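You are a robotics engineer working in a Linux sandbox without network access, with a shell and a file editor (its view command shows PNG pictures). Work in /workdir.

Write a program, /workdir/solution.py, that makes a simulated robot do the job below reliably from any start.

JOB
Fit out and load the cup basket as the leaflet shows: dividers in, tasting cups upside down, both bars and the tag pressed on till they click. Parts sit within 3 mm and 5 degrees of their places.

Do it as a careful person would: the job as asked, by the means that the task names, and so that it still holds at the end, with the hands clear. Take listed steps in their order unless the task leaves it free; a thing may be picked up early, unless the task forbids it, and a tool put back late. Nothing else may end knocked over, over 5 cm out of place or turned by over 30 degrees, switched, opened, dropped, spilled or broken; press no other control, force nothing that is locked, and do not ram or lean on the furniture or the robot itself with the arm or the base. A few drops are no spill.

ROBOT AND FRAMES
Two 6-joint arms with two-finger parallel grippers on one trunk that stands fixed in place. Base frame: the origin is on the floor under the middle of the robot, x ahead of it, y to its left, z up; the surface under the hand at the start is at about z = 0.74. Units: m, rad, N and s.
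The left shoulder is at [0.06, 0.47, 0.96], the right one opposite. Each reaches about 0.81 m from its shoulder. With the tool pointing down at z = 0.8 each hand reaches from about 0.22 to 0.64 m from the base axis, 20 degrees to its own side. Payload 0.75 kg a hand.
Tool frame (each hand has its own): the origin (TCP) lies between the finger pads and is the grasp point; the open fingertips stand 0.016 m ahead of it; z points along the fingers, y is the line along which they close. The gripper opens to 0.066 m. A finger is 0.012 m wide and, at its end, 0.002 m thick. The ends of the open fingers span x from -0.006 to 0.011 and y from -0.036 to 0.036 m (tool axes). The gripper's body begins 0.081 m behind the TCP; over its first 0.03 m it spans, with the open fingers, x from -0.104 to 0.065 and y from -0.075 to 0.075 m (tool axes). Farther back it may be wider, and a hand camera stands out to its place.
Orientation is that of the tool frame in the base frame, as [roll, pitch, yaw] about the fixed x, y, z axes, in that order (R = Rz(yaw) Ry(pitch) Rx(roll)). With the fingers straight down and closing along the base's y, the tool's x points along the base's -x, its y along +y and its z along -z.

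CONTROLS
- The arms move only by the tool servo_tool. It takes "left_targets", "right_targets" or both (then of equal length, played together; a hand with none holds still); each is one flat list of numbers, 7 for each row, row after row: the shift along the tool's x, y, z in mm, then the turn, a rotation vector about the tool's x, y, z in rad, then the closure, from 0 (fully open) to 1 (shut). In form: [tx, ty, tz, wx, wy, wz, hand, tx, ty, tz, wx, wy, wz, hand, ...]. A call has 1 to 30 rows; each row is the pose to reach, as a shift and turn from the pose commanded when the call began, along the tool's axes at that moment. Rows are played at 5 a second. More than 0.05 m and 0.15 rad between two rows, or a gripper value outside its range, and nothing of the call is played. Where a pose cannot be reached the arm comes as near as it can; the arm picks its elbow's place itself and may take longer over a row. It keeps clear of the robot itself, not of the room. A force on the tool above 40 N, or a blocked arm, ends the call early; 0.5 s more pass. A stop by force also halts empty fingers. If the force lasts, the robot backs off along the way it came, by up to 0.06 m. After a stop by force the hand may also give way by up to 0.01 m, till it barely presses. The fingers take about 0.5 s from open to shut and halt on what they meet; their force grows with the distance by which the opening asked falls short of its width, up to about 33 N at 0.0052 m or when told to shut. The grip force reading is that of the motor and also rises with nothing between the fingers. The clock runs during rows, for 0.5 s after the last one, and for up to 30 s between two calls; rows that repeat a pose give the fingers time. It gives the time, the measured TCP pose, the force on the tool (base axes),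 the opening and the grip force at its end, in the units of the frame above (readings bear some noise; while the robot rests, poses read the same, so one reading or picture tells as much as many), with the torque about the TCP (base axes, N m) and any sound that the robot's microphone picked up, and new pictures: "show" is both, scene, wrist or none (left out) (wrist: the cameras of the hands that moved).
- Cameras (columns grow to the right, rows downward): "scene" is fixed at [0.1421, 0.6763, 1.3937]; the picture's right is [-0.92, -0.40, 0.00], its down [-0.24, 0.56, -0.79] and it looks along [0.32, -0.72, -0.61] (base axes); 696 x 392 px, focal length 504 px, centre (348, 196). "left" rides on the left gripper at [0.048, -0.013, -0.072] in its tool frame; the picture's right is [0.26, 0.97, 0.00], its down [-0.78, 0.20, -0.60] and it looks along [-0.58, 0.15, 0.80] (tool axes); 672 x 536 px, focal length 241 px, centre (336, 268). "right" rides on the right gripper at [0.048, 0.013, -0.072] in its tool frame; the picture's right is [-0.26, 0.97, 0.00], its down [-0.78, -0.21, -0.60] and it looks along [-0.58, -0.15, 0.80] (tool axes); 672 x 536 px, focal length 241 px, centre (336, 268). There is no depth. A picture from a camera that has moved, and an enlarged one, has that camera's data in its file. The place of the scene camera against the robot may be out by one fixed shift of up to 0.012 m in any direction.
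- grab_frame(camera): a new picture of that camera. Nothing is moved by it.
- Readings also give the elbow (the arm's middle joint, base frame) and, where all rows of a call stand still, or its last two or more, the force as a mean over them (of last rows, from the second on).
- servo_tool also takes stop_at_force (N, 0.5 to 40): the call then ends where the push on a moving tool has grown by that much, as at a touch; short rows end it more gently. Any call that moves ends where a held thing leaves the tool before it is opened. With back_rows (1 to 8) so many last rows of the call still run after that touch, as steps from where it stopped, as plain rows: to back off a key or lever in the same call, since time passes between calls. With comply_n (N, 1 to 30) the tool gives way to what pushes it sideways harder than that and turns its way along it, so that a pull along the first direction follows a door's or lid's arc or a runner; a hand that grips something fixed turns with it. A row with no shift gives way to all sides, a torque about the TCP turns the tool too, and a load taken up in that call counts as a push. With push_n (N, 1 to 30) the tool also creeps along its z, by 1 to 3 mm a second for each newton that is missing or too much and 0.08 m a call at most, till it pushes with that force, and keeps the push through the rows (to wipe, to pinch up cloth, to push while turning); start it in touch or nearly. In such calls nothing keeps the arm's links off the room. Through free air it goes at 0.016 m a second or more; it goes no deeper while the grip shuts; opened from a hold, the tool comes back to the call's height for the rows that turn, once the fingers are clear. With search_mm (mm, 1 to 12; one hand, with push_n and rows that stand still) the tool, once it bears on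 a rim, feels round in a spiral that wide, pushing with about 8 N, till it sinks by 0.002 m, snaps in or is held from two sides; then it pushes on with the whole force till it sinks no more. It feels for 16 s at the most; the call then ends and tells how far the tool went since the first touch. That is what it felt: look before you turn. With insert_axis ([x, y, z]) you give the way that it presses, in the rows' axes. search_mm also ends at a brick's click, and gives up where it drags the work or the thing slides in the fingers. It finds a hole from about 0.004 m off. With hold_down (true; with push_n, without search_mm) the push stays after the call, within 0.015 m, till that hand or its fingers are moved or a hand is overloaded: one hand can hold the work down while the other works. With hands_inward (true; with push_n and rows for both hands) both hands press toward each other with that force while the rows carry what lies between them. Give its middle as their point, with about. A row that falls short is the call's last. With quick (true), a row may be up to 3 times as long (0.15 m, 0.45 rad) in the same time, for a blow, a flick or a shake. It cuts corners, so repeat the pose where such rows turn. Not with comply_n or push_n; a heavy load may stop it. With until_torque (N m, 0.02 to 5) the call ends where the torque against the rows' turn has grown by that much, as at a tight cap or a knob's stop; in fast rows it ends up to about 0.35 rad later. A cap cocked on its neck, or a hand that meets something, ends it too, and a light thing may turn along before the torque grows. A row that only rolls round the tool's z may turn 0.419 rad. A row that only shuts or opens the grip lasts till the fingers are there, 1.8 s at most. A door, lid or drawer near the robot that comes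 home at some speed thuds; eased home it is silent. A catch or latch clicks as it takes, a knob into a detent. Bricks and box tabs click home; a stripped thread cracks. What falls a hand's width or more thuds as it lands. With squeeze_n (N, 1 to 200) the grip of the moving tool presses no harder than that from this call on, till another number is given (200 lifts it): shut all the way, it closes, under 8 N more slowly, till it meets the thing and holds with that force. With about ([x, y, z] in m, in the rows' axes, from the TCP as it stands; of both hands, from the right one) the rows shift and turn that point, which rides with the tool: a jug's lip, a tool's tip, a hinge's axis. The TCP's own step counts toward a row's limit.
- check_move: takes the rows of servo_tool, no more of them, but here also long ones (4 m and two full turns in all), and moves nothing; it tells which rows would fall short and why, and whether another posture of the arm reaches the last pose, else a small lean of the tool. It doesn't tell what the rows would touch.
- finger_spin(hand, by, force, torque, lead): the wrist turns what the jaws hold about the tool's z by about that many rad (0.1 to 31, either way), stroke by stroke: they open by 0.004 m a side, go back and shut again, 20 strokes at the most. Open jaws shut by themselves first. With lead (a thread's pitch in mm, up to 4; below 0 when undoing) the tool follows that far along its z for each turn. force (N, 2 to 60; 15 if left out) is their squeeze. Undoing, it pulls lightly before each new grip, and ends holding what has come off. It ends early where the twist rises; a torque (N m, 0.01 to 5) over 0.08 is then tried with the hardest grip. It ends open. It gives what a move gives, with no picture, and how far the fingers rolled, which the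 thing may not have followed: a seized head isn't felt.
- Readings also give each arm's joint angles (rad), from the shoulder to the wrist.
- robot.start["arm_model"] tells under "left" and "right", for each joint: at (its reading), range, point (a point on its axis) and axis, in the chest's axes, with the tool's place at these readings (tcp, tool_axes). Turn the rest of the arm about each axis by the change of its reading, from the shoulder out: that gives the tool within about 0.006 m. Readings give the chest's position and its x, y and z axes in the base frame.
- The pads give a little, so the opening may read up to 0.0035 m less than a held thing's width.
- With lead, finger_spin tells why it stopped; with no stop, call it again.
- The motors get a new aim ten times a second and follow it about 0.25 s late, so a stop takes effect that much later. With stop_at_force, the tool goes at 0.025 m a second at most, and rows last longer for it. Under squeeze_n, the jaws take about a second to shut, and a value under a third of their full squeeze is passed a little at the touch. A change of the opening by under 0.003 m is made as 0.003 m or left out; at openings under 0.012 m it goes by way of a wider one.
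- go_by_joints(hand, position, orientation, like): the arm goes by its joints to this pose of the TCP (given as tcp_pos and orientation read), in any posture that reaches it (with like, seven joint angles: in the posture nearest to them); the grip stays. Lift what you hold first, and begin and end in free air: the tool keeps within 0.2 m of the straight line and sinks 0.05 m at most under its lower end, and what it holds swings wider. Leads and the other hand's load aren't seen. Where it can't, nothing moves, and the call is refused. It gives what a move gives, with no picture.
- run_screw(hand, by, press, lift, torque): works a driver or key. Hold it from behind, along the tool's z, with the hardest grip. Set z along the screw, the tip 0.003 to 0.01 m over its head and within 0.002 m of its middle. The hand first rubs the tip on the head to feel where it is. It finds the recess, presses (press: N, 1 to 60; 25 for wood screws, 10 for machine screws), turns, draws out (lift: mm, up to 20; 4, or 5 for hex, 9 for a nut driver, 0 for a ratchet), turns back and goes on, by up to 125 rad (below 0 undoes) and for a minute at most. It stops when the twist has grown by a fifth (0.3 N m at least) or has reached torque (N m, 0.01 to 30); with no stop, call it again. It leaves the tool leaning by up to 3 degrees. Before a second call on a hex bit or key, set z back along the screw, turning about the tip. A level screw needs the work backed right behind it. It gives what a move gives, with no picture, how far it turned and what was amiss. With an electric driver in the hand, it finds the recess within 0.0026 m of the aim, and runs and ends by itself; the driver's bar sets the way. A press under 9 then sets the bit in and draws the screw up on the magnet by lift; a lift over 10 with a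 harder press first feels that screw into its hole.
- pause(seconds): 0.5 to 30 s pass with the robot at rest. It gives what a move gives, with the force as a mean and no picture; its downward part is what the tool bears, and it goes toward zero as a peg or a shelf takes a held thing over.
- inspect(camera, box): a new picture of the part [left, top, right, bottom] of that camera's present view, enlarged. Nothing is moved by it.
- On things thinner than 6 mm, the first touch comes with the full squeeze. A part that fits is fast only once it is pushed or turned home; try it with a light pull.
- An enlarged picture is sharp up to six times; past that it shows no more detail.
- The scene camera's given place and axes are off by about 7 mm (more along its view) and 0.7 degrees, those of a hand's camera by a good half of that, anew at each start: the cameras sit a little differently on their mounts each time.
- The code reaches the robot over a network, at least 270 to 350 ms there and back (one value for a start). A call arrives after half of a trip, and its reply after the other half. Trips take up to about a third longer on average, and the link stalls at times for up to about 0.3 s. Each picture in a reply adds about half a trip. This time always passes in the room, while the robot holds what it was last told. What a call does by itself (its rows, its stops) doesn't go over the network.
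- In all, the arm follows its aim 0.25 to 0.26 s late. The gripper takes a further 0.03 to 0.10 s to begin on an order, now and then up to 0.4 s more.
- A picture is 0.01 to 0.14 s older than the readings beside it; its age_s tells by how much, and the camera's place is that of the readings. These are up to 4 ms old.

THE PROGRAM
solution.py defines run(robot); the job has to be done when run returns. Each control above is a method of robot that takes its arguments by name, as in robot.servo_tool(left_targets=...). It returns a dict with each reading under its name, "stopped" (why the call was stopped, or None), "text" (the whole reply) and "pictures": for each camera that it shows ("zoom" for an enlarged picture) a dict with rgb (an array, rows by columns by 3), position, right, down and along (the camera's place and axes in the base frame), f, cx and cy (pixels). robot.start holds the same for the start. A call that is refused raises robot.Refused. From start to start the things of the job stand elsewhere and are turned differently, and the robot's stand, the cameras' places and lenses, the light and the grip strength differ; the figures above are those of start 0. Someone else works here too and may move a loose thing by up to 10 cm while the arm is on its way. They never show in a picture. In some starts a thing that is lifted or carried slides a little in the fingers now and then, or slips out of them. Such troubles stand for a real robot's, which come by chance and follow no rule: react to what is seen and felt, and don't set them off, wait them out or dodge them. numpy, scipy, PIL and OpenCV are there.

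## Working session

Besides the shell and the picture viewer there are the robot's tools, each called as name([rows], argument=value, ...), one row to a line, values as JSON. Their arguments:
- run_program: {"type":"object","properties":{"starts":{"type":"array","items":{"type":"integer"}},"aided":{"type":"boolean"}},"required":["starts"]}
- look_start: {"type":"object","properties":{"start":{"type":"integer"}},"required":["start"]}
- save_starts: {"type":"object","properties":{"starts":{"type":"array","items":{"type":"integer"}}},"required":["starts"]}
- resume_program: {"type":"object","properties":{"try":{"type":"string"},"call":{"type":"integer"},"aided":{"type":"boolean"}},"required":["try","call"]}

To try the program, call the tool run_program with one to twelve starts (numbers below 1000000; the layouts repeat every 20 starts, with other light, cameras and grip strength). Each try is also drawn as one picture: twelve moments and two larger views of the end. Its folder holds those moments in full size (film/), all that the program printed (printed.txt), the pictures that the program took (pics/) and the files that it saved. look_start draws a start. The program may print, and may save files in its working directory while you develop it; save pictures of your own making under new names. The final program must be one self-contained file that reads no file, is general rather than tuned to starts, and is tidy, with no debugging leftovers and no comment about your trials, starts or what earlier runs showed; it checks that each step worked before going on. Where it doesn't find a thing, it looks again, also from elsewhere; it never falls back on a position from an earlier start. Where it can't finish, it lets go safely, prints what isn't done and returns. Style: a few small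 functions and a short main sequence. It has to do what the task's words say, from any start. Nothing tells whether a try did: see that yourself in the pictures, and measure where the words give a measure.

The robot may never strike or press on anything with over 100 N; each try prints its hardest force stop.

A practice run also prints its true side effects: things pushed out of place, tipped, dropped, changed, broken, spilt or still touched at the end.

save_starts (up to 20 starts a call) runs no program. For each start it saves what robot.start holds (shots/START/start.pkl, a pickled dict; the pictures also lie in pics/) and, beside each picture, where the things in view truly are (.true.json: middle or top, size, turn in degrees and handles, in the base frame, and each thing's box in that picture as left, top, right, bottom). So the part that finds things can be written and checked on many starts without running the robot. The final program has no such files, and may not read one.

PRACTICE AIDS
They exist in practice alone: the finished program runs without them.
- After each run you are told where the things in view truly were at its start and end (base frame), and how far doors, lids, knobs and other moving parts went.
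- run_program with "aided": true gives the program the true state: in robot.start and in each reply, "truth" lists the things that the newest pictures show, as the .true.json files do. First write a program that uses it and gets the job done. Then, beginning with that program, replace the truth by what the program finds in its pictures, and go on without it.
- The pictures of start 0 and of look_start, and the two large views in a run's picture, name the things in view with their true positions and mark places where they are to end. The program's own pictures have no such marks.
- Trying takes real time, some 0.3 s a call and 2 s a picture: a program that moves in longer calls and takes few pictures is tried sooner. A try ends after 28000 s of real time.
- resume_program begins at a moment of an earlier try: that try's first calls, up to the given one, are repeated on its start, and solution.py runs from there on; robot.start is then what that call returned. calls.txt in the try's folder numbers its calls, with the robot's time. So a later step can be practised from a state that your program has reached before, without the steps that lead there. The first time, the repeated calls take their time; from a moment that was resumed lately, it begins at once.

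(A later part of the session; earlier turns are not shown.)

```bash
cd /workdir; cat src/p2_vision.py
```

```text
# ---------------------------------------------------------------- seeing

class Thing:
    """A shape at a pose in its holder's frame."""

    def __init__(self, shape, T, holder=None):
        self.shape, self.T, self.holder, self.doubts = shape, T, holder, 0

    def world(self):
        return self.holder.world() @ self.T if self.holder else self.T


def colour_cast(picture):
    """How a camera tints grey, from a picture of the mostly grey room."""
    rgb = picture['rgb'].reshape(-1, 3).astype(np.float32)
    logs = np.log(rgb[(rgb.min(1) > 60) & (rgb.max(1) < 245)] + 8)
    return np.median(logs - logs.mean(1, keepdims=True), 0)


class View:
    """A picture, its camera, and how much each pixel has each colour."""

    def __init__(self, picture, camera, cast):
        self.camera, self.f = camera, picture['f']
        self.centre = np.array([picture['cx'], picture['cy']]) - .5
        rgb = cv2.GaussianBlur(picture['rgb'].astype(np.float32), (0, 0), .8)
        self.image = np.sqrt(rgb / 255 + .01)
        self.clear = np.pad(np.ones(np.subtract(rgb.shape[:2], 8), np.uint8), 4)
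        r, g, b = np.moveaxis(np.log(rgb + 8) - cast, 2, 0)
        grey = (r + g + b) / 3
        self.colours = {'blue': ramp(b - r, .25, .55), 'green': ramp(g - np.maximum(r, b), .12, .3),
                        'orange': ramp(r - g, .22, .42) * ramp(r - b, .5, .8), 'dark': ramp(grey, 5.1, 4.1),
                        'cream': ramp((r + g) / 2 - b, .02, .12) * ramp(abs(r - g), .25, .15) * ramp(grey, 3.8, 4.2),
                        'light': grey}

    def relative(self, thing):
        return inv(self.camera.world()) @ thing.world()

    def pixels(self, points):
        """Where points in the camera's frame show."""
        return self.centre + self.f * points[..., :2] / np.maximum(points[..., 2:], 1)

    def blank(self, corners):
        """Rule out what lies behind a convex body, given in the camera's frame."""
        outline = cv2.convexHull(np.clip(self.pixels(corners), -2e4, 2e4).astype(np.int32))
        cv2.fillConvexPoly(self.clear, outline, 0)
        cv2.polylines(self.clear, [outline], True, 0, int(4 + self.f / 60))

    def shows(self, pixels):
        u, v = np.moveaxis(np.clip(pixels, 0, np.subtract(self.clear.shape[::-1], 1)).astype(int), -1, 0)
        return self.clear[v, u] > 0

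    def sample(self, pixels, colour=None):
        image = self.colours[colour] if colour else self.image
        return cv2.remap(image, pixels.astype(np.float32), None, cv2.INTER_LINEAR, borderMode=cv2.BORDER_REPLICATE)


def visible_edges(view, thing, scene):
    """The indices of the thing's edge points that are in sight, and which of them are on its outline."""
    shape, C = thing.shape, view.relative(thing)
    outline, crease = shape.edges_from(inv(C)[:3, 3])
    i = np.flatnonzero((outline | crease) & view.shows(view.pixels(carry(C, shape.points))))
    for other in {thing, *scene}:
        D = inv(view.relative(other))
        if other.shape.distances(D[None, :3, 3]).min() > 0:
            i = i[~other.shape.hides(carry(D @ C, shape.points[i]), D[:3, 3])]
    return i, outline[i]


def match_edges(view, thing, scene, reach):
    """Look across each visible edge point, by up to reach mm, for an edge in the picture."""
    shape, C = thing.shape, view.relative(thing)
    i, outline = visible_edges(view, thing, scene)
    points = carry(C, shape.points[i])
    at, zoom = view.pixels(points), view.f / points[:, 2]
    along = unit(view.pixels(points + shape.along[i] @ C[:3, :3].T) - at)
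    across = along[:, ::-1] * (-1, 1)
    across *= np.sign(((view.pixels(points + shape.outward[i] @ C[:3, :3].T) - at) * across).sum(1) + 1e-9)[:, None]
    if not len(i):
        return i, at, across, zoom, np.zeros(0, bool)
    step = np.maximum(reach * zoom, 2)[:, None] / 12
    offsets, half = np.arange(-13, 14) * step, np.maximum(step, .8)

    def profile(shift, colour=None):
        line = at[:, None] + (offsets + shift)[..., None] * across[:, None]
        return sum(view.sample(line + k * along[:, None], colour) for k in (-1, 0, 1)) / 3

    contrast = norm(profile(half) - profile(-half), axis=2)
    merit = np.minimum(contrast, .1) * np.exp(-1.5 * (np.arange(-13, 14) / 12) ** 2)
    if shape.colour:
        inner, outer = profile(-half - 1.5, shape.colour), profile(half + 1.5, shape.colour)
        merit *= .15 + ramp(np.where(outline[:, None], 1.2 * inner - outer, np.maximum(inner, outer)), .05, .5)
    before, here, after = contrast[:, :-2], contrast[:, 1:-1], contrast[:, 2:]
    merit = merit[:, 1:-1] * (here >= before) * (here > after) * (here > .015)
    peak = (np.arange(len(i)), merit.argmax(1))
    fine = (before - after)[peak] / (2 * np.minimum((before - 2 * here + after)[peak], -1e-9))
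    found = merit[peak] > 0
    offset = np.where(found, peak[1] - 12 + fine, 0)[:, None] * step
    return i, at + offset * across, across, zoom, found


def fit(views, spreads, scene=(), reaches=(4, 2.5, 1.5, 1)):
    """Move things and cameras, each by about its spread, till the things' edges lie on the pictures'.

    Gives for each thing the share of its edge points that ended on an edge: at its ends, and along its length.
    """
    things, starts = [thing for thing in spreads if thing.shape], [thing.T for thing in spreads]
    scale = np.ravel(list(spreads.values()))
    state, free = np.zeros(len(scale)), np.flatnonzero(scale)

    def errors(state):
        for thing, T, part in zip(spreads, starts, (state * scale).reshape(-1, 2, 3)):
            thing.T = T @ pose(*part)
        return np.concatenate([((view.pixels(carry(view.relative(thing), thing.shape.points[i])) - at) * across).sum(1)
                               / (.3 + .2 * reach * zoom) for view, thing, i, at, across, zoom, _ in sights])

    for reach in reaches:
        sights = [(view, thing, *match_edges(view, thing, scene, reach)) for view in views for thing in things]
        trust = np.concatenate([sight[-1] * min(1, 150 / (1 + sight[-1].sum())) for sight in sights])
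        for _ in range(3):
            error = errors(state)
            slopes = np.array([errors(state + 1e-4 * np.eye(len(state))[k]) - error for k in free]) / 1e-4
            weighted = slopes * trust / (1 + error ** 2)
            state[free] -= np.linalg.solve(weighted @ slopes.T + np.eye(len(free)), weighted @ error + state[free])
        good = (abs(errors(state)) < 1.2) & (trust > 0)
    group = np.concatenate([2 * things.index(thing) + thing.shape.lengthwise[i] for _, thing, i, *_ in sights])
    hits, counts = (np.bincount(group, weights, 2 * len(things)) for weights in (good, None))
    return (hits / np.maximum(counts, 8)).reshape(-1, 2)


def rate(view, shape, places, width):
    """How well the shape's outline parts its colour from the rest at each of many places."""
    if len(places) > 1000:
        return np.concatenate([rate(view, shape, half, width) for half in np.array_split(places, 2)])
    C, shape = inv(view.camera.world()) @ places, shape.key
    i = np.arange(0, len(shape.points), 1 + len(shape.points) // 300)
    outline = shape.edges_from(inv(C)[:, :3, 3], i)[0]
    (rows, columns), picked, spots = view.clear.shape, np.flatnonzero(outline), []
    for side in (-width, width):
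        points = np.c_[shape.points[i] + side * shape.outward[i], np.ones(len(i))].T.astype(np.float32)
        x, y, z = ((C[:, axis].astype(np.float32) @ points).take(picked) for axis in range(3))
        u, v = (np.clip(view.f * a / np.maximum(z, 1) + centre + .5, 0, size - 1).astype(int)
                for a, centre, size in zip((x, y), view.centre, (columns, rows)))
        spots.append(v * columns + u)
    image = view.colours[shape.colour].ravel() if shape.colour else view.image.reshape(-1, 3)
    step = image.take(spots[0], 0) - image.take(spots[1], 0)
    step = (step if shape.colour else np.minimum(8 * norm(step, axis=1), 1)) * view.clear.take(spots[1])
    return np.bincount(picked // len(i), step, len(places)) / np.maximum(outline.sum(1), 1)


def seek(views, shape, T, spread, widths):
    """The best-rated place near T, by drawing ever closer round the best of many random places."""
    random, mean, root = np.random.default_rng(0), np.zeros(6), np.diag(spread)
    for width in widths:
        twists = mean + random.normal(size=(1500, 6)) @ root
        scores = sum(rate(view, shape, T @ poses(twists), width) for view in views)
        best = twists[np.argsort(scores - .003 * norm(twists / np.add(spread, 1e-9), axis=1) ** 2)[-40:]]
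        mean = best.mean(0)
        root = 1.2 * np.linalg.qr((best - mean) / len(best) ** .5, 'r')
    return T @ pose(mean[:3], mean[3:])


def locate(views, thing, spread, scene, widths=(1, 2, 3)):
    """Fit a thing from where it is thought to be, else from likely places ever farther off; gives how well."""
    start, world, fits = thing.T, thing.world(), []
    for width in (0, *widths):
        if width:
            likely = seek(views, thing.shape, world, np.multiply(spread, width), (3, 2.5, 2, 1.5, 1))
            thing.T = start @ inv(world) @ likely
        fits.append((fit(views, {thing: spread}, scene, (4, 3, 2, 1.5, 1)).min() - .08 * (width > 0), thing.T))
        if fits[-1][0] > .75:
            break
    support, thing.T = max(fits, key=lambda fitted: fitted[0])
    return support


def scan(views, shape, middle, half, basket, count):
    """Up to count places, best first, where the shape seems to stand on the table round the middle."""
    size = np.ptp(shape.points, axis=0)
    step = np.clip(size[1] / 20, 4, 8)
    xs, ys = (np.arange(m - h, m + h, step) for m, h in zip(middle, half))
    spots = box(xs, ys, [middle[2]]).reshape(len(xs), len(ys), 3)
    tinted = np.zeros(spots.shape[:2], bool)
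    for view, side in itertools.product(views, (-.2, .2)):
        at = view.pixels(carry(inv(view.camera.world()), spots + size * (side, 0, .5)))
        tinted |= view.shows(at) & (view.sample(at, shape.colour) > .4)
    if basket:
        tinted &= (abs(carry(inv(basket.T), spots)) > (80, 120, 999)).any(2)
    yaws = [0] if shape is CUP else np.arange(-np.pi / 2, np.pi / 2, 3 * step / size[1])
    if not tinted.any():
        return []
    places = poses(np.array([(*spot, 0, 0, yaw) for spot in spots[tinted] for yaw in yaws]))
    scores = sum(rate(view, shape, places, step) for view in views)
    found = []
    while len(found) < count and scores.max() > .15:
        found.append(seek(views, shape, places[scores.argmax()], (step, step, 0, 0, 0, 3 * step / size[1]), (step, 3, 2)))
        scores[shape.distances(carry(inv(found[-1]), places[:, :3, 3])).min(1) < 15] = 0
    return found
```

```bash
cd /workdir; cat src/p3_arm.py src/p4_bench.py
```

```text
# ---------------------------------------------------------------- arms

UPPER_ARM, FOREARM, WRIST, ELBOW_OFFSET, REACH = 305.85, 300., 199.8, .196, 598
TOOL_AXES = pose(turn=(0, np.pi / 2, 0))
LEVERS, STIFFNESS = np.array([650, 650, 400, 200, 200, 120]), np.array([200, 210, 175, 50, 70, 50])


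def shoulder(side):
    return np.array([60, 470 * side, 960.])


def forward(side, q):
    """The tool's pose for waist, shoulder, elbow, forearm roll, wrist pitch and wrist roll."""
    return (pose(shoulder(side), (0, 0, q[0])) @ pose(turn=(0, q[1] + ELBOW_OFFSET, 0))
            @ pose((0, 0, UPPER_ARM), (0, q[2] - ELBOW_OFFSET - np.pi / 2, 0)) @ pose((FOREARM, 0, 0), (q[3], 0, 0))
            @ pose(turn=(0, q[4], 0)) @ pose((WRIST, 0, 0), (q[5], 0, 0)) @ TOOL_AXES)


def wrist_from_shoulder(side, T):
    return T[:3, 3] - WRIST * T[:3, 2] - shoulder(side)


def inverse(side, T, reach=UPPER_ARM + FOREARM - .01):
    """The joints for a pose or, where it is out of reach, for the nearest one with the same axes."""
    w = wrist_from_shoulder(side, T)
    bend = np.arccos((min(norm(w), reach) ** 2 - UPPER_ARM ** 2 - FOREARM ** 2) / (2 * UPPER_ARM * FOREARM))
    lean = np.arctan2(norm(w[:2]), w[2]) - np.arctan2(FOREARM * np.sin(bend), UPPER_ARM + FOREARM * np.cos(bend))
    waist = np.arctan2(w[1], w[0])
    M = inv(flat(yaw=waist) @ pose(turn=(0, lean + bend - np.pi / 2, 0))) @ T @ TOOL_AXES.T
    return np.array([waist, lean - ELBOW_OFFSET, bend + ELBOW_OFFSET, np.arctan2(M[1, 0], -M[2, 0]),
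                     np.arccos(M[0, 0]), np.arctan2(M[0, 1], M[0, 2])])


def tool_pose(point, azimuth, tilt):
    """Fingers down, leaning by tilt toward the azimuth (degrees), with the camera trailing."""
    return flat(*point, rad(azimuth)) @ pose(turn=(0, np.pi - rad(tilt), 0))


def between(A, B, step):
    """Poses on the straight way from A to B, at most step mm apart."""
    swing, shift = heading(B) - heading(A), (B - A)[:3, 3]
    turn = twist(inv(flat(yaw=swing) @ A) @ B)[3:]
    count = int(max(norm(shift), 250 * (abs(swing) + norm(turn))) / step) + 1
    return [flat(*A[:3, 3] + shift * k, swing * k) @ pose(-A[:3, 3]) @ A @ pose(turn=turn * k)
            for k in np.arange(1, count + 1) / count]


class Arm:
    """One arm, its hand and its camera. Poses are true ones: the joints' offsets are allowed for."""

    def __init__(self, robot, name):
        self.robot, self.name, self.side = robot, name, 1 if name == 'left' else -1
        self.lens, self.cast = robot.start['pictures'][name], colour_cast(robot.start['pictures'][name])
        axes = Rotation.from_euler('xyz', (-36.65, 0, 90 - 14.85 * self.side), degrees=True)
        self.mount = pose((48.4, -12.8 * self.side, -72.6), axes.as_rotvec())
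        self.hand, self.rest = Thing(None, np.eye(4)), tool_pose((300, 380 * self.side, 1030), -20 * self.side, 5)
        self.offsets, self.opening, self.command, self.clicks, self.mate = np.zeros(6), 66, None, 0, None
        self.read(robot.start)

    def call(self, control, **arguments):
        """Work a control and read both arms, since the idle one sags; gives why it was stopped, if it was."""
        try:
            reply = control(**arguments)
        except self.robot.Refused as refusal:
            raise Trouble(str(refusal)) from refusal
        self.read(reply)
        self.mate.read(reply)
        self.clicks += any(word in reply['text'] for word in ('snap', 'click'))
        return reply['stopped']

    def read(self, reply):
        turn = Rotation.from_euler('xyz', reply[self.name + '_orientation']).as_rotvec()
        self.reading = inverse(self.side, pose(np.multiply(reply[self.name + '_tcp_pos'], 1000), turn))
        self.gap, self.posture = reply[self.name + '_finger_gap'] * 1000, reply[self.name + '_joint angles']
        self.hand.T = forward(self.side, self.reading + self.offsets)
        self.hand.shape = hand_shape(self.side, round(self.gap))

    def slack(self, q):
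        """Gravity and friction make a joint rest anywhere in a band: its middle and half width."""
        out = norm(wrist_from_shoulder(self.side, forward(self.side, q))[:2])
        return np.array([0, -.043 * out, -11, 0, -1, 0]) / 1000, np.array([5, 6 + .016 * out, 9, 4, 3, 5]) / 1000

    def joints(self, T):
        """What the joints read when the tool is truly at T."""
        return inverse(self.side, T, REACH) - self.offsets

    def swing(self, T):
        """Go by the joints; after this the robot's commanded pose is known."""
        command = self.joints(T) + self.slack(self.joints(T))[0]
        T = forward(self.side, command)
        self.call(self.robot.go_by_joints, hand=self.name, position=(T[:3, 3] / 1000).tolist(), like=self.posture,
                  orientation=Rotation.from_matrix(T[:3, :3]).as_euler('xyz').tolist())
        self.command = command

    def send(self, rows, **options):
        """Play up to 30 poses; gives why the call was stopped, if it was."""
        origin = inv(forward(self.side, self.command))
        targets = [float(value) for T in rows for value in (*twist(origin @ T), 1 - self.opening / 66)]
        stopped = self.call(self.robot.servo_tool, **{self.name + '_targets': targets}, **options)
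        self.command = self.reading if stopped else inverse(self.side, rows[-1])
        return stopped

    def play(self, commands, **options):
        """Play joint commands; after a stop, rise into free air and take up the commanded pose anew."""
        path = [forward(self.side, q) for q in [self.command, *commands]]
        rows = [row for A, B in zip(path, path[1:]) for row in between(A, B, 35)]
        for first in range(0, len(rows), 30):
            stopped = self.send(rows[first:first + 30], **options)
            if stopped:
                self.send([flat(z=z) @ forward(self.side, self.command) for z in range(12, 73, 12)])
                self.swing(self.hand.T)
                raise Trouble(stopped)

    def move(self, *goals, step=28, **options):
        """Go through the goals on straight lines, leading each joint by its slack."""
        joints = [self.joints(T) for A, B in zip([self.hand.T, *goals], goals) for T in between(A, B, step)]
        commands, lead = [], 0
        for before, q in zip([self.reading, *joints], joints):
            (middle, half), lead = self.slack(q), np.clip(lead + (q - before) * LEVERS, -1, 1)
            commands.append(q + middle + lead * half)
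        self.play(commands + [commands[-1]] * 2 + [q + middle], **options)

    def off(self, T):
        """How far the tool is from T; its height counts less, a turn as at the end of a bar."""
        return max(norm((self.hand.T - T)[:3, 3] * (1, 1, .6)), 110 * norm(twist(inv(self.hand.T) @ T)[3:]))

    def settle(self, T, within=1., tries=4):
        """Nudge the joints till the tool is at T."""
        goal, extra = self.joints(T), np.zeros((3, 6))
        middle, half = self.slack(goal)
        for _ in range(tries):
            if self.off(T) < within:
                break
            short = goal - self.reading
            way = (np.sign(short) * (abs(short) * LEVERS > .4)).astype(int)
            self.play([goal + middle + way * half + extra[way, range(6)]] * 3 + [goal + middle])
            extra[way, range(6)] += abs(way) * np.clip(goal - self.reading, -.25 * half, .25 * half)

    def press(self, T, force):
        """Bear straight down with the fingertips, by sending each joint on by its share of the load."""
        q, tip = self.joints(T), (8, 0, 16)
        rise = np.array([carry(forward(self.side, q + step) - forward(self.side, q), tip)[2] for step in np.eye(6) / 1000])
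        self.play([q + self.slack(q)[0] - k * force * rise / STIFFNESS for k in (.2, .4, .6, .8, 1, 1, 1, 1, .6, .3, .1)])

    def grip(self, opening, **options):
        self.opening = opening
        self.play([self.command] * 5, **options)

    def travel(self, T, height):
        """Go to T by way of the given height."""
        self.move(*(flat(z=max(0, height - P[2, 3])) @ P for P in (self.hand.T, T)), T)

    def aim(self, point, azimuth, tilt, distance):
        """The pose from which the camera sees a point just past the fingertips; the azimuth is toward the other arm."""
        camera = tool_pose(point, -azimuth * self.side, tilt) @ pose(np.multiply((.14, 0, -.99), distance))
        return camera @ pose(-self.mount[:3, 3])

    def look(self, points=None, margin=0):
        """A view of everything, or enlarged round the given points."""
        camera = Thing(None, self.hand.T @ self.mount)
        if points is None:
            picture = self.robot.grab_frame(camera=self.name)['pictures'][self.name]
        else:
            corners = box(*zip(points.min(0) - margin, points.max(0) + margin))
            size, seen = np.array(self.lens['rgb'].shape[1::-1]), carry(inv(camera.T), corners)
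            seen = np.clip(size / 2 + self.lens['f'] * seen[:, :2] / np.maximum(seen[:, 2:], 10), 0, size)
            half = size / 2 * np.clip((np.ptp(seen, axis=0) / size).max(), .25, .98)
            middle = np.clip((seen.min(0) + seen.max(0)) / 2, half, size - half)
            window = np.r_[middle - half, middle + half].round().astype(int).tolist()
            picture = self.robot.inspect(camera=self.name, box=window)['pictures']['zoom']
        view = View(picture, camera, self.cast)
        for s in (-1, 1):
            view.blank(carry(inv(self.mount), finger(s, 85) + (0, s * self.gap / 2, 0)))
        return view

    def find_fingers(self):
        """Set the camera's mount by where the open fingertips show, against one background after another."""
        for azimuth in (0, 45, 90):
            self.move(self.aim((480, 150 * self.side, 740), azimuth, 0, 280))
            camera, picture = Thing(None, self.mount), self.robot.grab_frame(camera=self.name)
            views = [View(p, camera, self.cast) for p in (self.lens, picture['pictures'][self.name])]
            camera.T = inv(seek(views, FINGERTIPS, np.eye(4), (4, 4, 6, 0, 0, 0), (3, 2, 1))) @ camera.T
            spreads = {Thing(FINGERTIPS, np.eye(4)): np.zeros(6), camera: (2.5, 2.5, 5, .004, .004, .004)}
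            if fit(views, spreads, (), (2, 1, .5))[0, 0] > .38:
                self.mount = camera.T
                return
        raise Trouble(f'the {self.name} fingertips are not seen')


# ---------------------------------------------------------------- the bench

def around(T, half, top):
    """The corners of a box that stands round a pose."""
    return carry(T, box((-half[0], half[0]), (-half[1], half[1]), (0, top)))


def sight_basket(view, middle, half):
    """The basket's pose as one view from an uncalibrated arm shows it, or None."""
    for T in scan([view], BASKET, middle, half, None, 2):
        T = seek([view], BASKET, T, (10, 10, 12, .06, .06, .08), (8, 6, 5, 4, 3, 3, 2, 2))
        basket = Thing(BASKET, T)
        if fit([view], {basket: (5, 5, 5, .03, .03, .03)}, (), (4, 3, 2, 2, 1.5, 1, 1, .7)).mean() > .5:
            return basket.T


def reconcile(arms, sightings):
    """Set the joints' offsets so that all sightings show one basket, flat on the table; gives its pose."""
    spread = np.r_[rad([2, .3, .3, 4, 2, 3]), .5, .5, .7, rad([.3] * 3)]

    def errors(state):
        for arm, part in zip(arms, state[4:].reshape(2, 12) * spread):
            arm.offsets, arm.skew = part[:6], pose(part[6:9], part[9:])
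        misses = [twist(inv(flat(*state[:4])) @ forward(arm.side, q + arm.offsets) @ arm.skew @ seen)
                  for arm, q, seen in sightings]
        return np.r_[np.ravel(np.divide(misses, (.7, .7, .7, .002, .002, .002))), (state[2] - 740) / 5, state[4:]]

    state = least_squares(errors, np.r_[550, 0, 740, np.zeros(25)], loss='soft_l1', f_scale=2).x
    errors(state)
    return flat(*state[:4])


def calibrate(arms):
    """Look at the basket from several sides with each hand, and learn where the hands truly are."""
    sightings, basket = [], None
    for arm in arms:
        arm.find_fingers()
        count = 0
        for azimuth, tilt, distance in ((40, 25, 380), (65, 35, 330), (90, 28, 250), (5, 30, 250), (45, 10, 300),
                                        (75, 15, 380), (20, 20, 350)):
            middle = (560, 60, 740) if basket is None else basket[:3, 3]
            arm.move(arm.aim(middle, azimuth, tilt, distance))
            view = arm.look(around(basket, (150, 170), 70) if count else None)
            T = sight_basket(view, middle, (80, 80) if count else (200, 250))
            if T is not None:
                sightings.append((arm, arm.reading, inv(arm.hand.T) @ T))
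                basket, count = reconcile(arms, sightings), count + 1
                arm.hand.T = forward(arm.side, arm.reading + arm.offsets)
            if count == 4:
                break
        else:
            raise Trouble('the basket is not found')
        arm.move(arm.rest)
    for arm in arms:
        arm.mount = arm.skew @ arm.mount
    return basket
```

```bash
cd /workdir; cat src/p5_job.py
```

```text
# ---------------------------------------------------------------- the parts

TILTS = (10, 16, 22, 27, 32, 37, 42)


def grips(width, points, azimuths=(90,), tilts=TILTS, rolls=(0,)):
    """Ways to pinch a part with the fingertips: what each costs, the width held and the tool's pose on the part."""
    return [((tilt / 22) ** 2 + norm(point[:2]) / 30 + (point[2] - points[0][2]) / 2.5 + abs(roll) / 3, width,
             pose(point, (0, rad(roll), 0)) @ tool_pose((0, 0, 0), azimuth, tilt) @ pose((-3.8, 0, -14)))
            for point, azimuth, tilt, roll in itertools.product(points, azimuths, tilts, rolls)]


def turns(count):
    return [flat(yaw=2 * np.pi * k / count) for k in range(count)]


# depth: how far a part sinks from where it first meets anything; catch: how far short it rests till it is pressed;
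# rough: grips that only serve to bring it nearer
Kind = collections.namedtuple('Kind', 'name shape grips depth catch turns squeeze rough', defaults=(0, turns(2), 200, []))
LONG_DIVIDER = Kind('long divider', LONG, grips(4, [(0, -y, 24) for y in (0, 12, 52, 66)]), 38)
SHORT_DIVIDER = Kind('short divider', SHORT, grips(4, [(0, -y, 24) for y in (20, 30, 42)]), 42)
TASTING_CUP = Kind('cup', CUP, grips(50, [(0, 0, z) for z in (45, 49, 53)]), 42, 0, turns(24), 18,
                   grips(50, [(0, 0, 45), (0, 0, 51)], tilts=(48, 55)))
HOLDING_BAR = Kind('bar', BAR, grips(18, [(0, -y, 7) for y in (0, 20, 36, 55, 72, 86)]), 11, 4,
                   rough=grips(18, [(0, -y, 13) for y in (40, 90)], tilts=(20, 32), rolls=(-26, -15, 15, 26)))
NAME_TAG = Kind('tag', TAG, grips(15, [(0, 0, 19)]) + grips(32, [(0, 0, 22.5)], [0]), 16, 4,
                rough=grips(15, [(0, 0, 19)], tilts=(0,)))
BASKET_WALL = Kind('basket', BASKET, grips(4, [(-74, y, 31) for y in (-85, -60, 60, 85)], (-90, 90)), 0, turns=turns(1))
Plan = collections.namedtuple('Plan', 'cost arm width grip start end')

STEPS = ([(LONG_DIVIDER, flat(z=7.8))] + [(SHORT_DIVIDER, flat(0, y, 7.8, np.pi / 2)) for y in (36, -36)]
         + [(TASTING_CUP, flat(x, y, 8)) for y in (-72, 0, 72) for x in (-36, 36)]
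         + [(HOLDING_BAR, flat(x, 0, 70.9)) for x in (-36, 36)] + [(NAME_TAG, flat(-96, 0, 20.2))])


def refind(views, thing, scene, widths=(1, 2, 3)):
    """Fit a thing that stands about where it was; gives how well."""
    return locate(views, thing, (3, 3, 0, 0, 0, .025 * (thing.shape is not CUP)), scene, widths)


def play_of(part):
    """How far a part may be from where it is thought to be: between fingers it can only slide and pivot."""
    if part.shape is CUP:
        return 2, 2, 3, .04, .04, 0
    closing = abs(part.T[1, :3]).round() if part.holder.shape is not BASKET else np.array([1, 0, 0])
    return np.r_[3 - 2.5 * closing, .05 * closing + (0, 0, .01)]


def align(views, basket, part, scene):
    """Fit the basket and a part in or over it, in the frame of the first view; gives how well."""
    locate(views[1:], basket, (4, 4, 2, .005, .005, .025), scene, (1, 3))
    spreads = {basket: (2, 2, 1.5, .005, .005, .01), views[1].camera: (2, 2, 2, .006, .006, .006)}
    fit(views, spreads, scene, (3, 2, 1.5))
    spreads[part] = play_of(part)
    locate(views, part, spreads[part], scene)
    return fit(views, spreads, scene, (1.5, 1)).min()


def seated(misses, limit):
    """Whether a part whose points are so far from their places is in place."""
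    return norm(misses.mean(0)) < limit and abs(misses[:, 2]).max() < limit + 1.2


class Bench:
    """The arms and what is known of the things on the table."""

    def __init__(self, robot):
        self.arms, self.rack, self.fitted = [Arm(robot, 'left'), Arm(robot, 'right')], Thing(RACK, None), []
        self.arms[0].mate, self.arms[1].mate = self.arms[::-1]
        self.loose = [Thing(shape, flat(x, 0, 5), self.rack) for shape, x in ((LONG, 0), (SHORT, -34), (SHORT, 34))]
        self.basket = self.table = self.edge = self.stands = self.origin = None

    def scene(self):
        return [self.basket, self.rack, *self.loose, *self.fitted]

    def park(self, arm):
        if arm.off(arm.rest) > 20:
            arm.travel(arm.rest, 900)

    def level(self):
        self.basket.T = flat(*self.basket.T[:2, 3], self.table, heading(self.basket.T))

    def prepare(self):
        for arm in self.arms:
            arm.swing(arm.rest)
        self.basket = Thing(BASKET, calibrate(self.arms))
        self.table = self.basket.T[2, 3]

    def overview(self, attempt):
        """Views of the table from three places for each hand; they differ from one attempt to the next."""
        views, (x, y, z) = [], self.basket.T[:3, 3] + (0, 30 * np.sin(2 * attempt), 0)
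        for arm in self.arms:
            self.park(arm.mate)
            for dx, dy, *way in ((-60, 290, 90, 0, 380), (-170, 140, 0, 0, 380), (-175, 0, 90, 12, 260)):
                arm.travel(arm.aim((x + dx, y + dy * arm.side, z), *way), z + 160)
                views.append(arm.look())
        return views

    def find(self, views, shape, count, middle, half):
        """Up to count things of a shape that stand on the table."""
        found = scan(views, shape, (*middle, self.table), half, None if shape is BASKET else self.basket, count + 2)
        rated, things = [(sum(rate(view, shape, T[None], 2.5)[0] for view in views), T) for T in found], []
        for score, T in sorted(rated, key=lambda pair: -pair[0]):
            if score > (1.1 if shape is CUP else .6) and all(norm(T - thing.T) > 17 for thing in things):
                things.append(Thing(shape, T))
                fit(views, {things[-1]: (3, 3, 0, 0, 0, .02 * (shape is not CUP))}, (), (4, 3, 2))
        return things[:count]

    def survey(self, attempt):
        """Find the basket, the rack and the parts that are not yet fitted."""
        views, left = self.overview(attempt), [kind.shape for kind, _ in STEPS[len(self.fitted):]]
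        self.basket.T = only(self.find(views, BASKET, 1, self.basket.T[:2, 3], (110, 110)), 'basket').T
        x, y = self.basket.T[:2, 3]
        self.rack.T = only(self.find(views, RACK, 1, (x - 175, y), (130, 170)), 'rack').T
        self.loose = [thing for thing in self.loose if thing.holder and thing.doubts < 2]
        for shape in {CUP, BAR, TAG}.intersection(left):
            self.loose += self.find(views, shape, left.count(shape), (480, y), (300, 480))
        if sum(thing.shape is left[0] for thing in self.loose) < left.count(left[0]):
            self.loose.append(Thing(left[0], STEPS[len(self.fitted)][1], self.basket))  # it may have fallen in
        if self.edge is None:
            self.edge = table_edge(views, self.rack.T[:3, 3])
            self.stands = [thing.T[:2, 3] for thing in self.scene() if not thing.holder]

    def room(self, points, but=()):
        """How far the points keep from all things but the given ones."""
        near = points[points[:, 2] < self.table + 130]
        return min([40] + [thing.shape.distances(carry(inv(thing.world()), near)).min() for thing in self.scene()
                           if thing not in but and (norm(near - thing.world()[:3, 3], axis=1) < 180).any()])

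    def strain(self, arm, T, opening, but=()):
        """How awkward a pose is for the hand; infinite where it is out of reach or has no room."""
        span = max(norm(wrist_from_shoulder(arm.side, flat(z=z) @ T)) for z in (0, 40))
        if span > REACH:
            return np.inf
        q, points = inverse(arm.side, T), carry(T, hand_shape(arm.side, opening).points)
        if q[2] > 2.6 or q[4] < .3 or abs(q[3]) > 1.5 or abs(q[5]) > 2.2:
            return np.inf
        room = min(self.room(points, but), 3 * (points[:, 2].min() - self.table))
        return np.inf if room < 2.5 else 2 * ramp(span, 555, REACH) + 4 * ramp(room, 7, 2.5) + abs(q[5]) / 4

    def plan(self, kind, part, start, end, rough=()):
        """The easiest way to take a part from one pose to another; its cost is infinite if there is none."""
        best = Plan(np.inf, *[None] * 5)
        for (cost, width, grip), arm in itertools.product([*kind.grips, *rough], self.arms):
            chosen = []
            for T, play in ((start, 16), (end, 8)):
                if cost < best.cost:
                    strains = [self.strain(arm, T @ turn @ grip, width + play, [part]) for turn in kind.turns]
                    cost, chosen = cost + min(strains), chosen + [kind.turns[np.argmin(strains)]]
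            if cost < best.cost:
                best = Plan(cost, arm, width, grip, *chosen)
        return best

    def halfway(self, kind, part, place):
        """A free spot on the table to which a part can be taken and from which it can be fitted."""
        spots = [flat(*(a + b) / 2, self.table, yaw) for a, b in itertools.combinations_with_replacement(self.stands, 2)
                 for yaw in ([0] if kind is TASTING_CUP else rad([-45, 0, 45, 90]))]
        spots = [T for T in spots if self.room(carry(T, part.shape.points[::3]), [part]) > 18]
        spots.sort(key=lambda T: norm((T - part.world())[:3, 3]) + norm((T - place)[:3, 3]))
        for T in spots:
            if self.plan(kind, part, T, place).cost < 9 and self.plan(kind, part, part.world(), T, kind.rough).arm:
                return T
        raise Trouble(f'the {kind.name} is out of reach')

    def take(self, kind, part, plan):
        """Grip a part, having seen on the way down that it is still there, and just where."""
        arm, grip = plan.arm, plan.start @ plan.grip
        self.park(arm.mate)
        arm.opening = 66
        arm.travel(flat(z=80) @ part.world() @ grip, self.table + 150)
        for widths, allowed in (((1, 2, 3), 25), ((), 6), ((), 6)):
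            before, view = part.world(), arm.look(carry(part.world(), part.shape.points), 25)
            if refind([view], part, self.scene(), widths) < .3 or norm(part.world() - before) > allowed:
                part.T, part.doubts = part.T @ inv(part.world()) @ before, part.doubts + 1
                raise Trouble(f'the {kind.name} is no longer where it was')
            T, arm.opening = part.world() @ grip, min(66, plan.width + 16)
            if arm.off(flat(z=24) @ T) < 7:
                break
            arm.move(flat(z=40) @ T, flat(z=24) @ T, step=12)
        arm.move(T, step=6, stop_at_force=18)
        arm.settle(T, 2)
        arm.grip(0, squeeze_n=kind.squeeze)
        if abs(arm.gap - plan.width + 1) > 2 + plan.width / 25:
            raise Trouble(f'the {kind.name} is not gripped')

    def let_go(self, arm):
        arm.grip(min(66, arm.gap + 9))
        arm.move(flat(z=25) @ arm.hand.T, flat(z=70) @ arm.hand.T, step=14)

    def drag(self, kind, handle, shifts):
        """Slide a thing, with what holds it, along the table by the first of the shifts that is free."""
        base = handle.holder or handle
        things = [thing for thing in self.scene() if base in (thing, thing.holder)]
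        points = np.vstack([carry(thing.world(), thing.shape.points[::3]) for thing in things])
        shift = next((s for s in shifts if all(self.room(points + k * s, things) > 7 for k in (1, .7, .4))), 0)
        plan = self.plan(kind, handle, handle.world(), handle.world())
        if norm(shift) > 8 and plan.arm:
            self.take(kind, handle, plan)
            plan.arm.move(flat(*shift) @ plan.arm.hand.T, step=8)
            self.let_go(plan.arm)
            base.T = flat(*shift) @ base.T

    def draw_in(self):
        """Bring the basket within easy reach, first making room by easing the rack toward the table's edge."""
        (x, y), rack = self.basket.T[:2, 3], self.rack.T[:2, 3]
        shifts = [s for s in box(range(-45, 1, 5), range(-30, 31, 10), [0])
                  if norm(rack + s[:2] - self.stands[1]) < 45.5 and rack[0] + s[0] > self.edge + 32]
        if self.loose[0].holder is self.rack:
            self.drag(LONG_DIVIDER, self.loose[0], sorted(shifts, key=lambda s: max(0, rack[0] + s[0] - 350) + .3 * norm(s)))
        shifts = sorted(box(range(-100, 1, 5), range(-40, 41, 10), [0]),
                        key=lambda s: max(0, x + s[0] - 515) + .6 * max(0, abs(y + s[1] - 45) - 10) + .2 * norm(s))
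        self.drag(BASKET_WALL, self.basket, shifts)

    def bring(self, arm, part, T):
        """Carry the held part to T: off the table, away from the leaflet, and no higher than things on the way demand."""
        start, goal = flat(z=26) @ arm.hand.T, T @ inv(part.T)
        back = flat(x=min(0, max(goal[0, 3], self.basket.T[0, 3]) - start[0, 3])) @ start
        way = [start, *between(start, back, 25), *between(back, flat(z=start[2, 3] - goal[2, 3]) @ goal, 25)]
        points, lifts = np.vstack([carry(part.T, part.shape.points[::4]), arm.hand.shape.points]), [0]
        for P in way:
            lifts.append(next(z for z in range(lifts[-1], 300, 5) if self.room(carry(flat(z=z) @ P, points), [part])
                              > 12 + .08 * np.ptp(part.shape.points[:, 1])))
        lifts = np.maximum(lifts[2:] + lifts[-1:], [0] * (len(way) - 1) + [goal[2, 3] - start[2, 3]])
        arm.move(*(flat(z=z) @ P for z, P in zip(lifts, way)), goal, step=35)

    def pick_up(self, kind, part, plan):
        self.take(kind, part, plan)
        self.origin = Thing(part.shape, part.T @ plan.start, part.holder)
        part.T, part.holder = inv(plan.grip), plan.arm.hand

    def put_down(self, arm, part, spot):
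        T = spot.world() @ inv(part.T)
        self.bring(arm, part, flat(z=26) @ spot.world())
        arm.settle(flat(z=26) @ T)
        arm.move(flat(z=1) @ T, step=6)
        part.T, part.holder = spot.T, spot.holder
        self.let_go(arm)

    def watch(self, arm, part, place):
        """See with both hands how a part lies to the basket; gives how far its points are from their places."""
        watcher, basket = arm.mate, self.basket
        if watcher.off(watcher.rest) < 20:
            watcher.move(watcher.aim(carry(basket.T, (-15, 0, 45)), 65, 45, 370))
        views = [a.look(around(basket.T, (105, 125), 95)) for a in (arm, watcher)]
        if align(views, basket, part, [*self.scene(), arm.hand]) < .25:
            raise Trouble('the part is not seen at the basket')
        return carry(inv(basket.T) @ part.world() - place, part.shape.points)

    def lower(self, kind, part, arm, place):
        """Line the held part up with its place and sink it in, looking at each stage."""
        sinkings = 0
        for _ in range(14):
            misses = self.watch(arm, part, place)
            goal, heights = self.basket.T @ place @ inv(part.T), misses[:, 2]
            if norm(wrist_from_shoulder(arm.side, goal)) > REACH + 5:
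                raise Trouble(f'the {kind.name} has slid too far in the fingers')
            if heights.max() < kind.depth - 2.5:
                if sinkings == 3 or seated(misses - (0, 0, kind.catch), 1.5 + kind.catch / 3):
                    return
                if kind is TASTING_CUP:
                    arm.move(flat(z=8) @ goal, step=6)
                    arm.settle(flat(z=8) @ goal)
                arm.move(flat(z=kind.catch - 1) @ goal, step=5)
                sinkings += 1
            elif heights.min() < kind.depth + 1:
                arm.move(flat(z=kind.depth + 12 - heights.min()) @ arm.hand.T, step=10)
            else:
                arm.move(flat(z=kind.depth + 5) @ goal, step=8)
                arm.settle(flat(z=kind.depth + 5) @ goal)
                arm.move(flat(z=kind.depth - 7) @ goal, step=4)
        raise Trouble(f'the {kind.name} jams')

    def press_home(self, part, arm, misses, force):
        """Press on a part with shut fingertips, where it stands proudest."""
        points = part.shape.points
        spot = carry(part.world(), (0, np.average(points[:, 1], weights=np.maximum(misses[:, 2], .5)), points[:, 2].max()))
        ways = [(tilt, tool_pose(spot, azimuth, tilt) @ pose((-8, 0, -16))) for azimuth in range(-90, 91, 15) for tilt in TILTS]
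        T = min(ways, key=lambda way: (way[0] / 22) ** 2 + min(99, self.strain(arm, way[1], 0, [part])))[1]
        arm.opening = 0
        arm.travel(flat(z=7) @ T, T[2, 3] + 50)
        arm.settle(flat(z=7) @ T)
        arm.move(T, step=3)
        arm.press(T, force)
        arm.opening = 30
        arm.move(flat(z=25) @ T, flat(z=70) @ T, step=14)

    def fit_part(self, kind, place):
        """Take the nearest part of a kind to its place in the basket, by way of the table if need be."""
        self.level()
        target = self.basket.T @ place
        parts = [thing for thing in self.loose if thing.shape is kind.shape]
        parts.sort(key=lambda t: (t.holder is not self.basket, t.world()[1, 3] - norm(t.world()[:3, 3] - shoulder(1))))
        part = only(parts, kind.name)
        plan = self.plan(kind, part, part.world(), target)
        if not plan.arm:
            spot = self.halfway(kind, part, target)
            plan = self.plan(kind, part, part.world(), spot, kind.rough)
            self.pick_up(kind, part, plan)
            self.put_down(plan.arm, part, Thing(part.shape, spot @ plan.end))
            plan = self.plan(kind, part, part.world(), target)
        arm, place, clicks = plan.arm, place @ plan.end, plan.arm.clicks
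        self.pick_up(kind, part, plan)
        self.bring(arm, part, flat(z=kind.depth + 14) @ self.basket.T @ place)
        self.lower(kind, part, arm, place)
        part.T, part.holder = inv(self.basket.T) @ part.world(), self.basket
        self.let_go(arm)
        for force in (22, 28, 34, None):
            misses = self.watch(arm, part, place)
            if seated(misses, 2.2) and (arm.clicks > clicks or not kind.catch):
                self.loose.remove(part)
                self.fitted.append(part)
                return
            if not force or kind is TASTING_CUP:
                raise Trouble(f'the {kind.name} is not seated')
            self.press_home(part, arm, misses, force if kind.catch else force / 2)

    def free_hands(self):
        """Put back what a hand still holds, and open it."""
        for arm in self.arms:
            for part in [thing for thing in self.loose if thing.holder is arm.hand]:
                arm.grip(0)
                if arm.gap > 1.5:
                    self.put_down(arm, part, self.origin)
                part.T, part.holder = self.origin.T, self.origin.holder
            if arm.opening == 0:
                self.let_go(arm)


def only(things, name):
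    if not things:
        raise Trouble(f'no {name} is found')
    return things[0]


def table_edge(views, start):
    """The x at which the table ends, going from a point on it toward the robot."""
    line, drops = start - np.outer(np.arange(55, 200, 4), (1, 0, 0)), 0
    for view, y in itertools.product(views, (-90, 0, 90)):
        at = view.pixels(carry(inv(view.camera.T), line + (0, y, 0)))
        drops = drops + np.diff(view.sample(at[None], 'light')[0]) * view.shows(at)[1:] * view.shows(at)[:-1]
    return line[drops.argmin(), 0]


def work(bench, attempt):
    """Look round, then go on with the job from where it stands."""
    bench.free_hands()
    if bench.basket is None:
        bench.prepare()
    bench.survey(attempt)
    if not bench.fitted and bench.basket.T[0, 3] > 535:
        bench.draw_in()
        bench.survey(attempt)
    for kind, place in STEPS[len(bench.fitted):]:
        bench.fit_part(kind, place)


def run(robot):
    bench = Bench(robot)
    for attempt in range(ATTEMPTS):
        try:
            work(bench, attempt)
            break
        except Trouble as trouble:
            print('Trouble:', trouble)
    bench.free_hands()
    for arm in bench.arms:
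        bench.park(arm)
    left = [kind.name for kind, _ in STEPS[len(bench.fitted):]]
    print('Not done: ' + ', '.join(left) if left else 'Done.')


ATTEMPTS = 6
```

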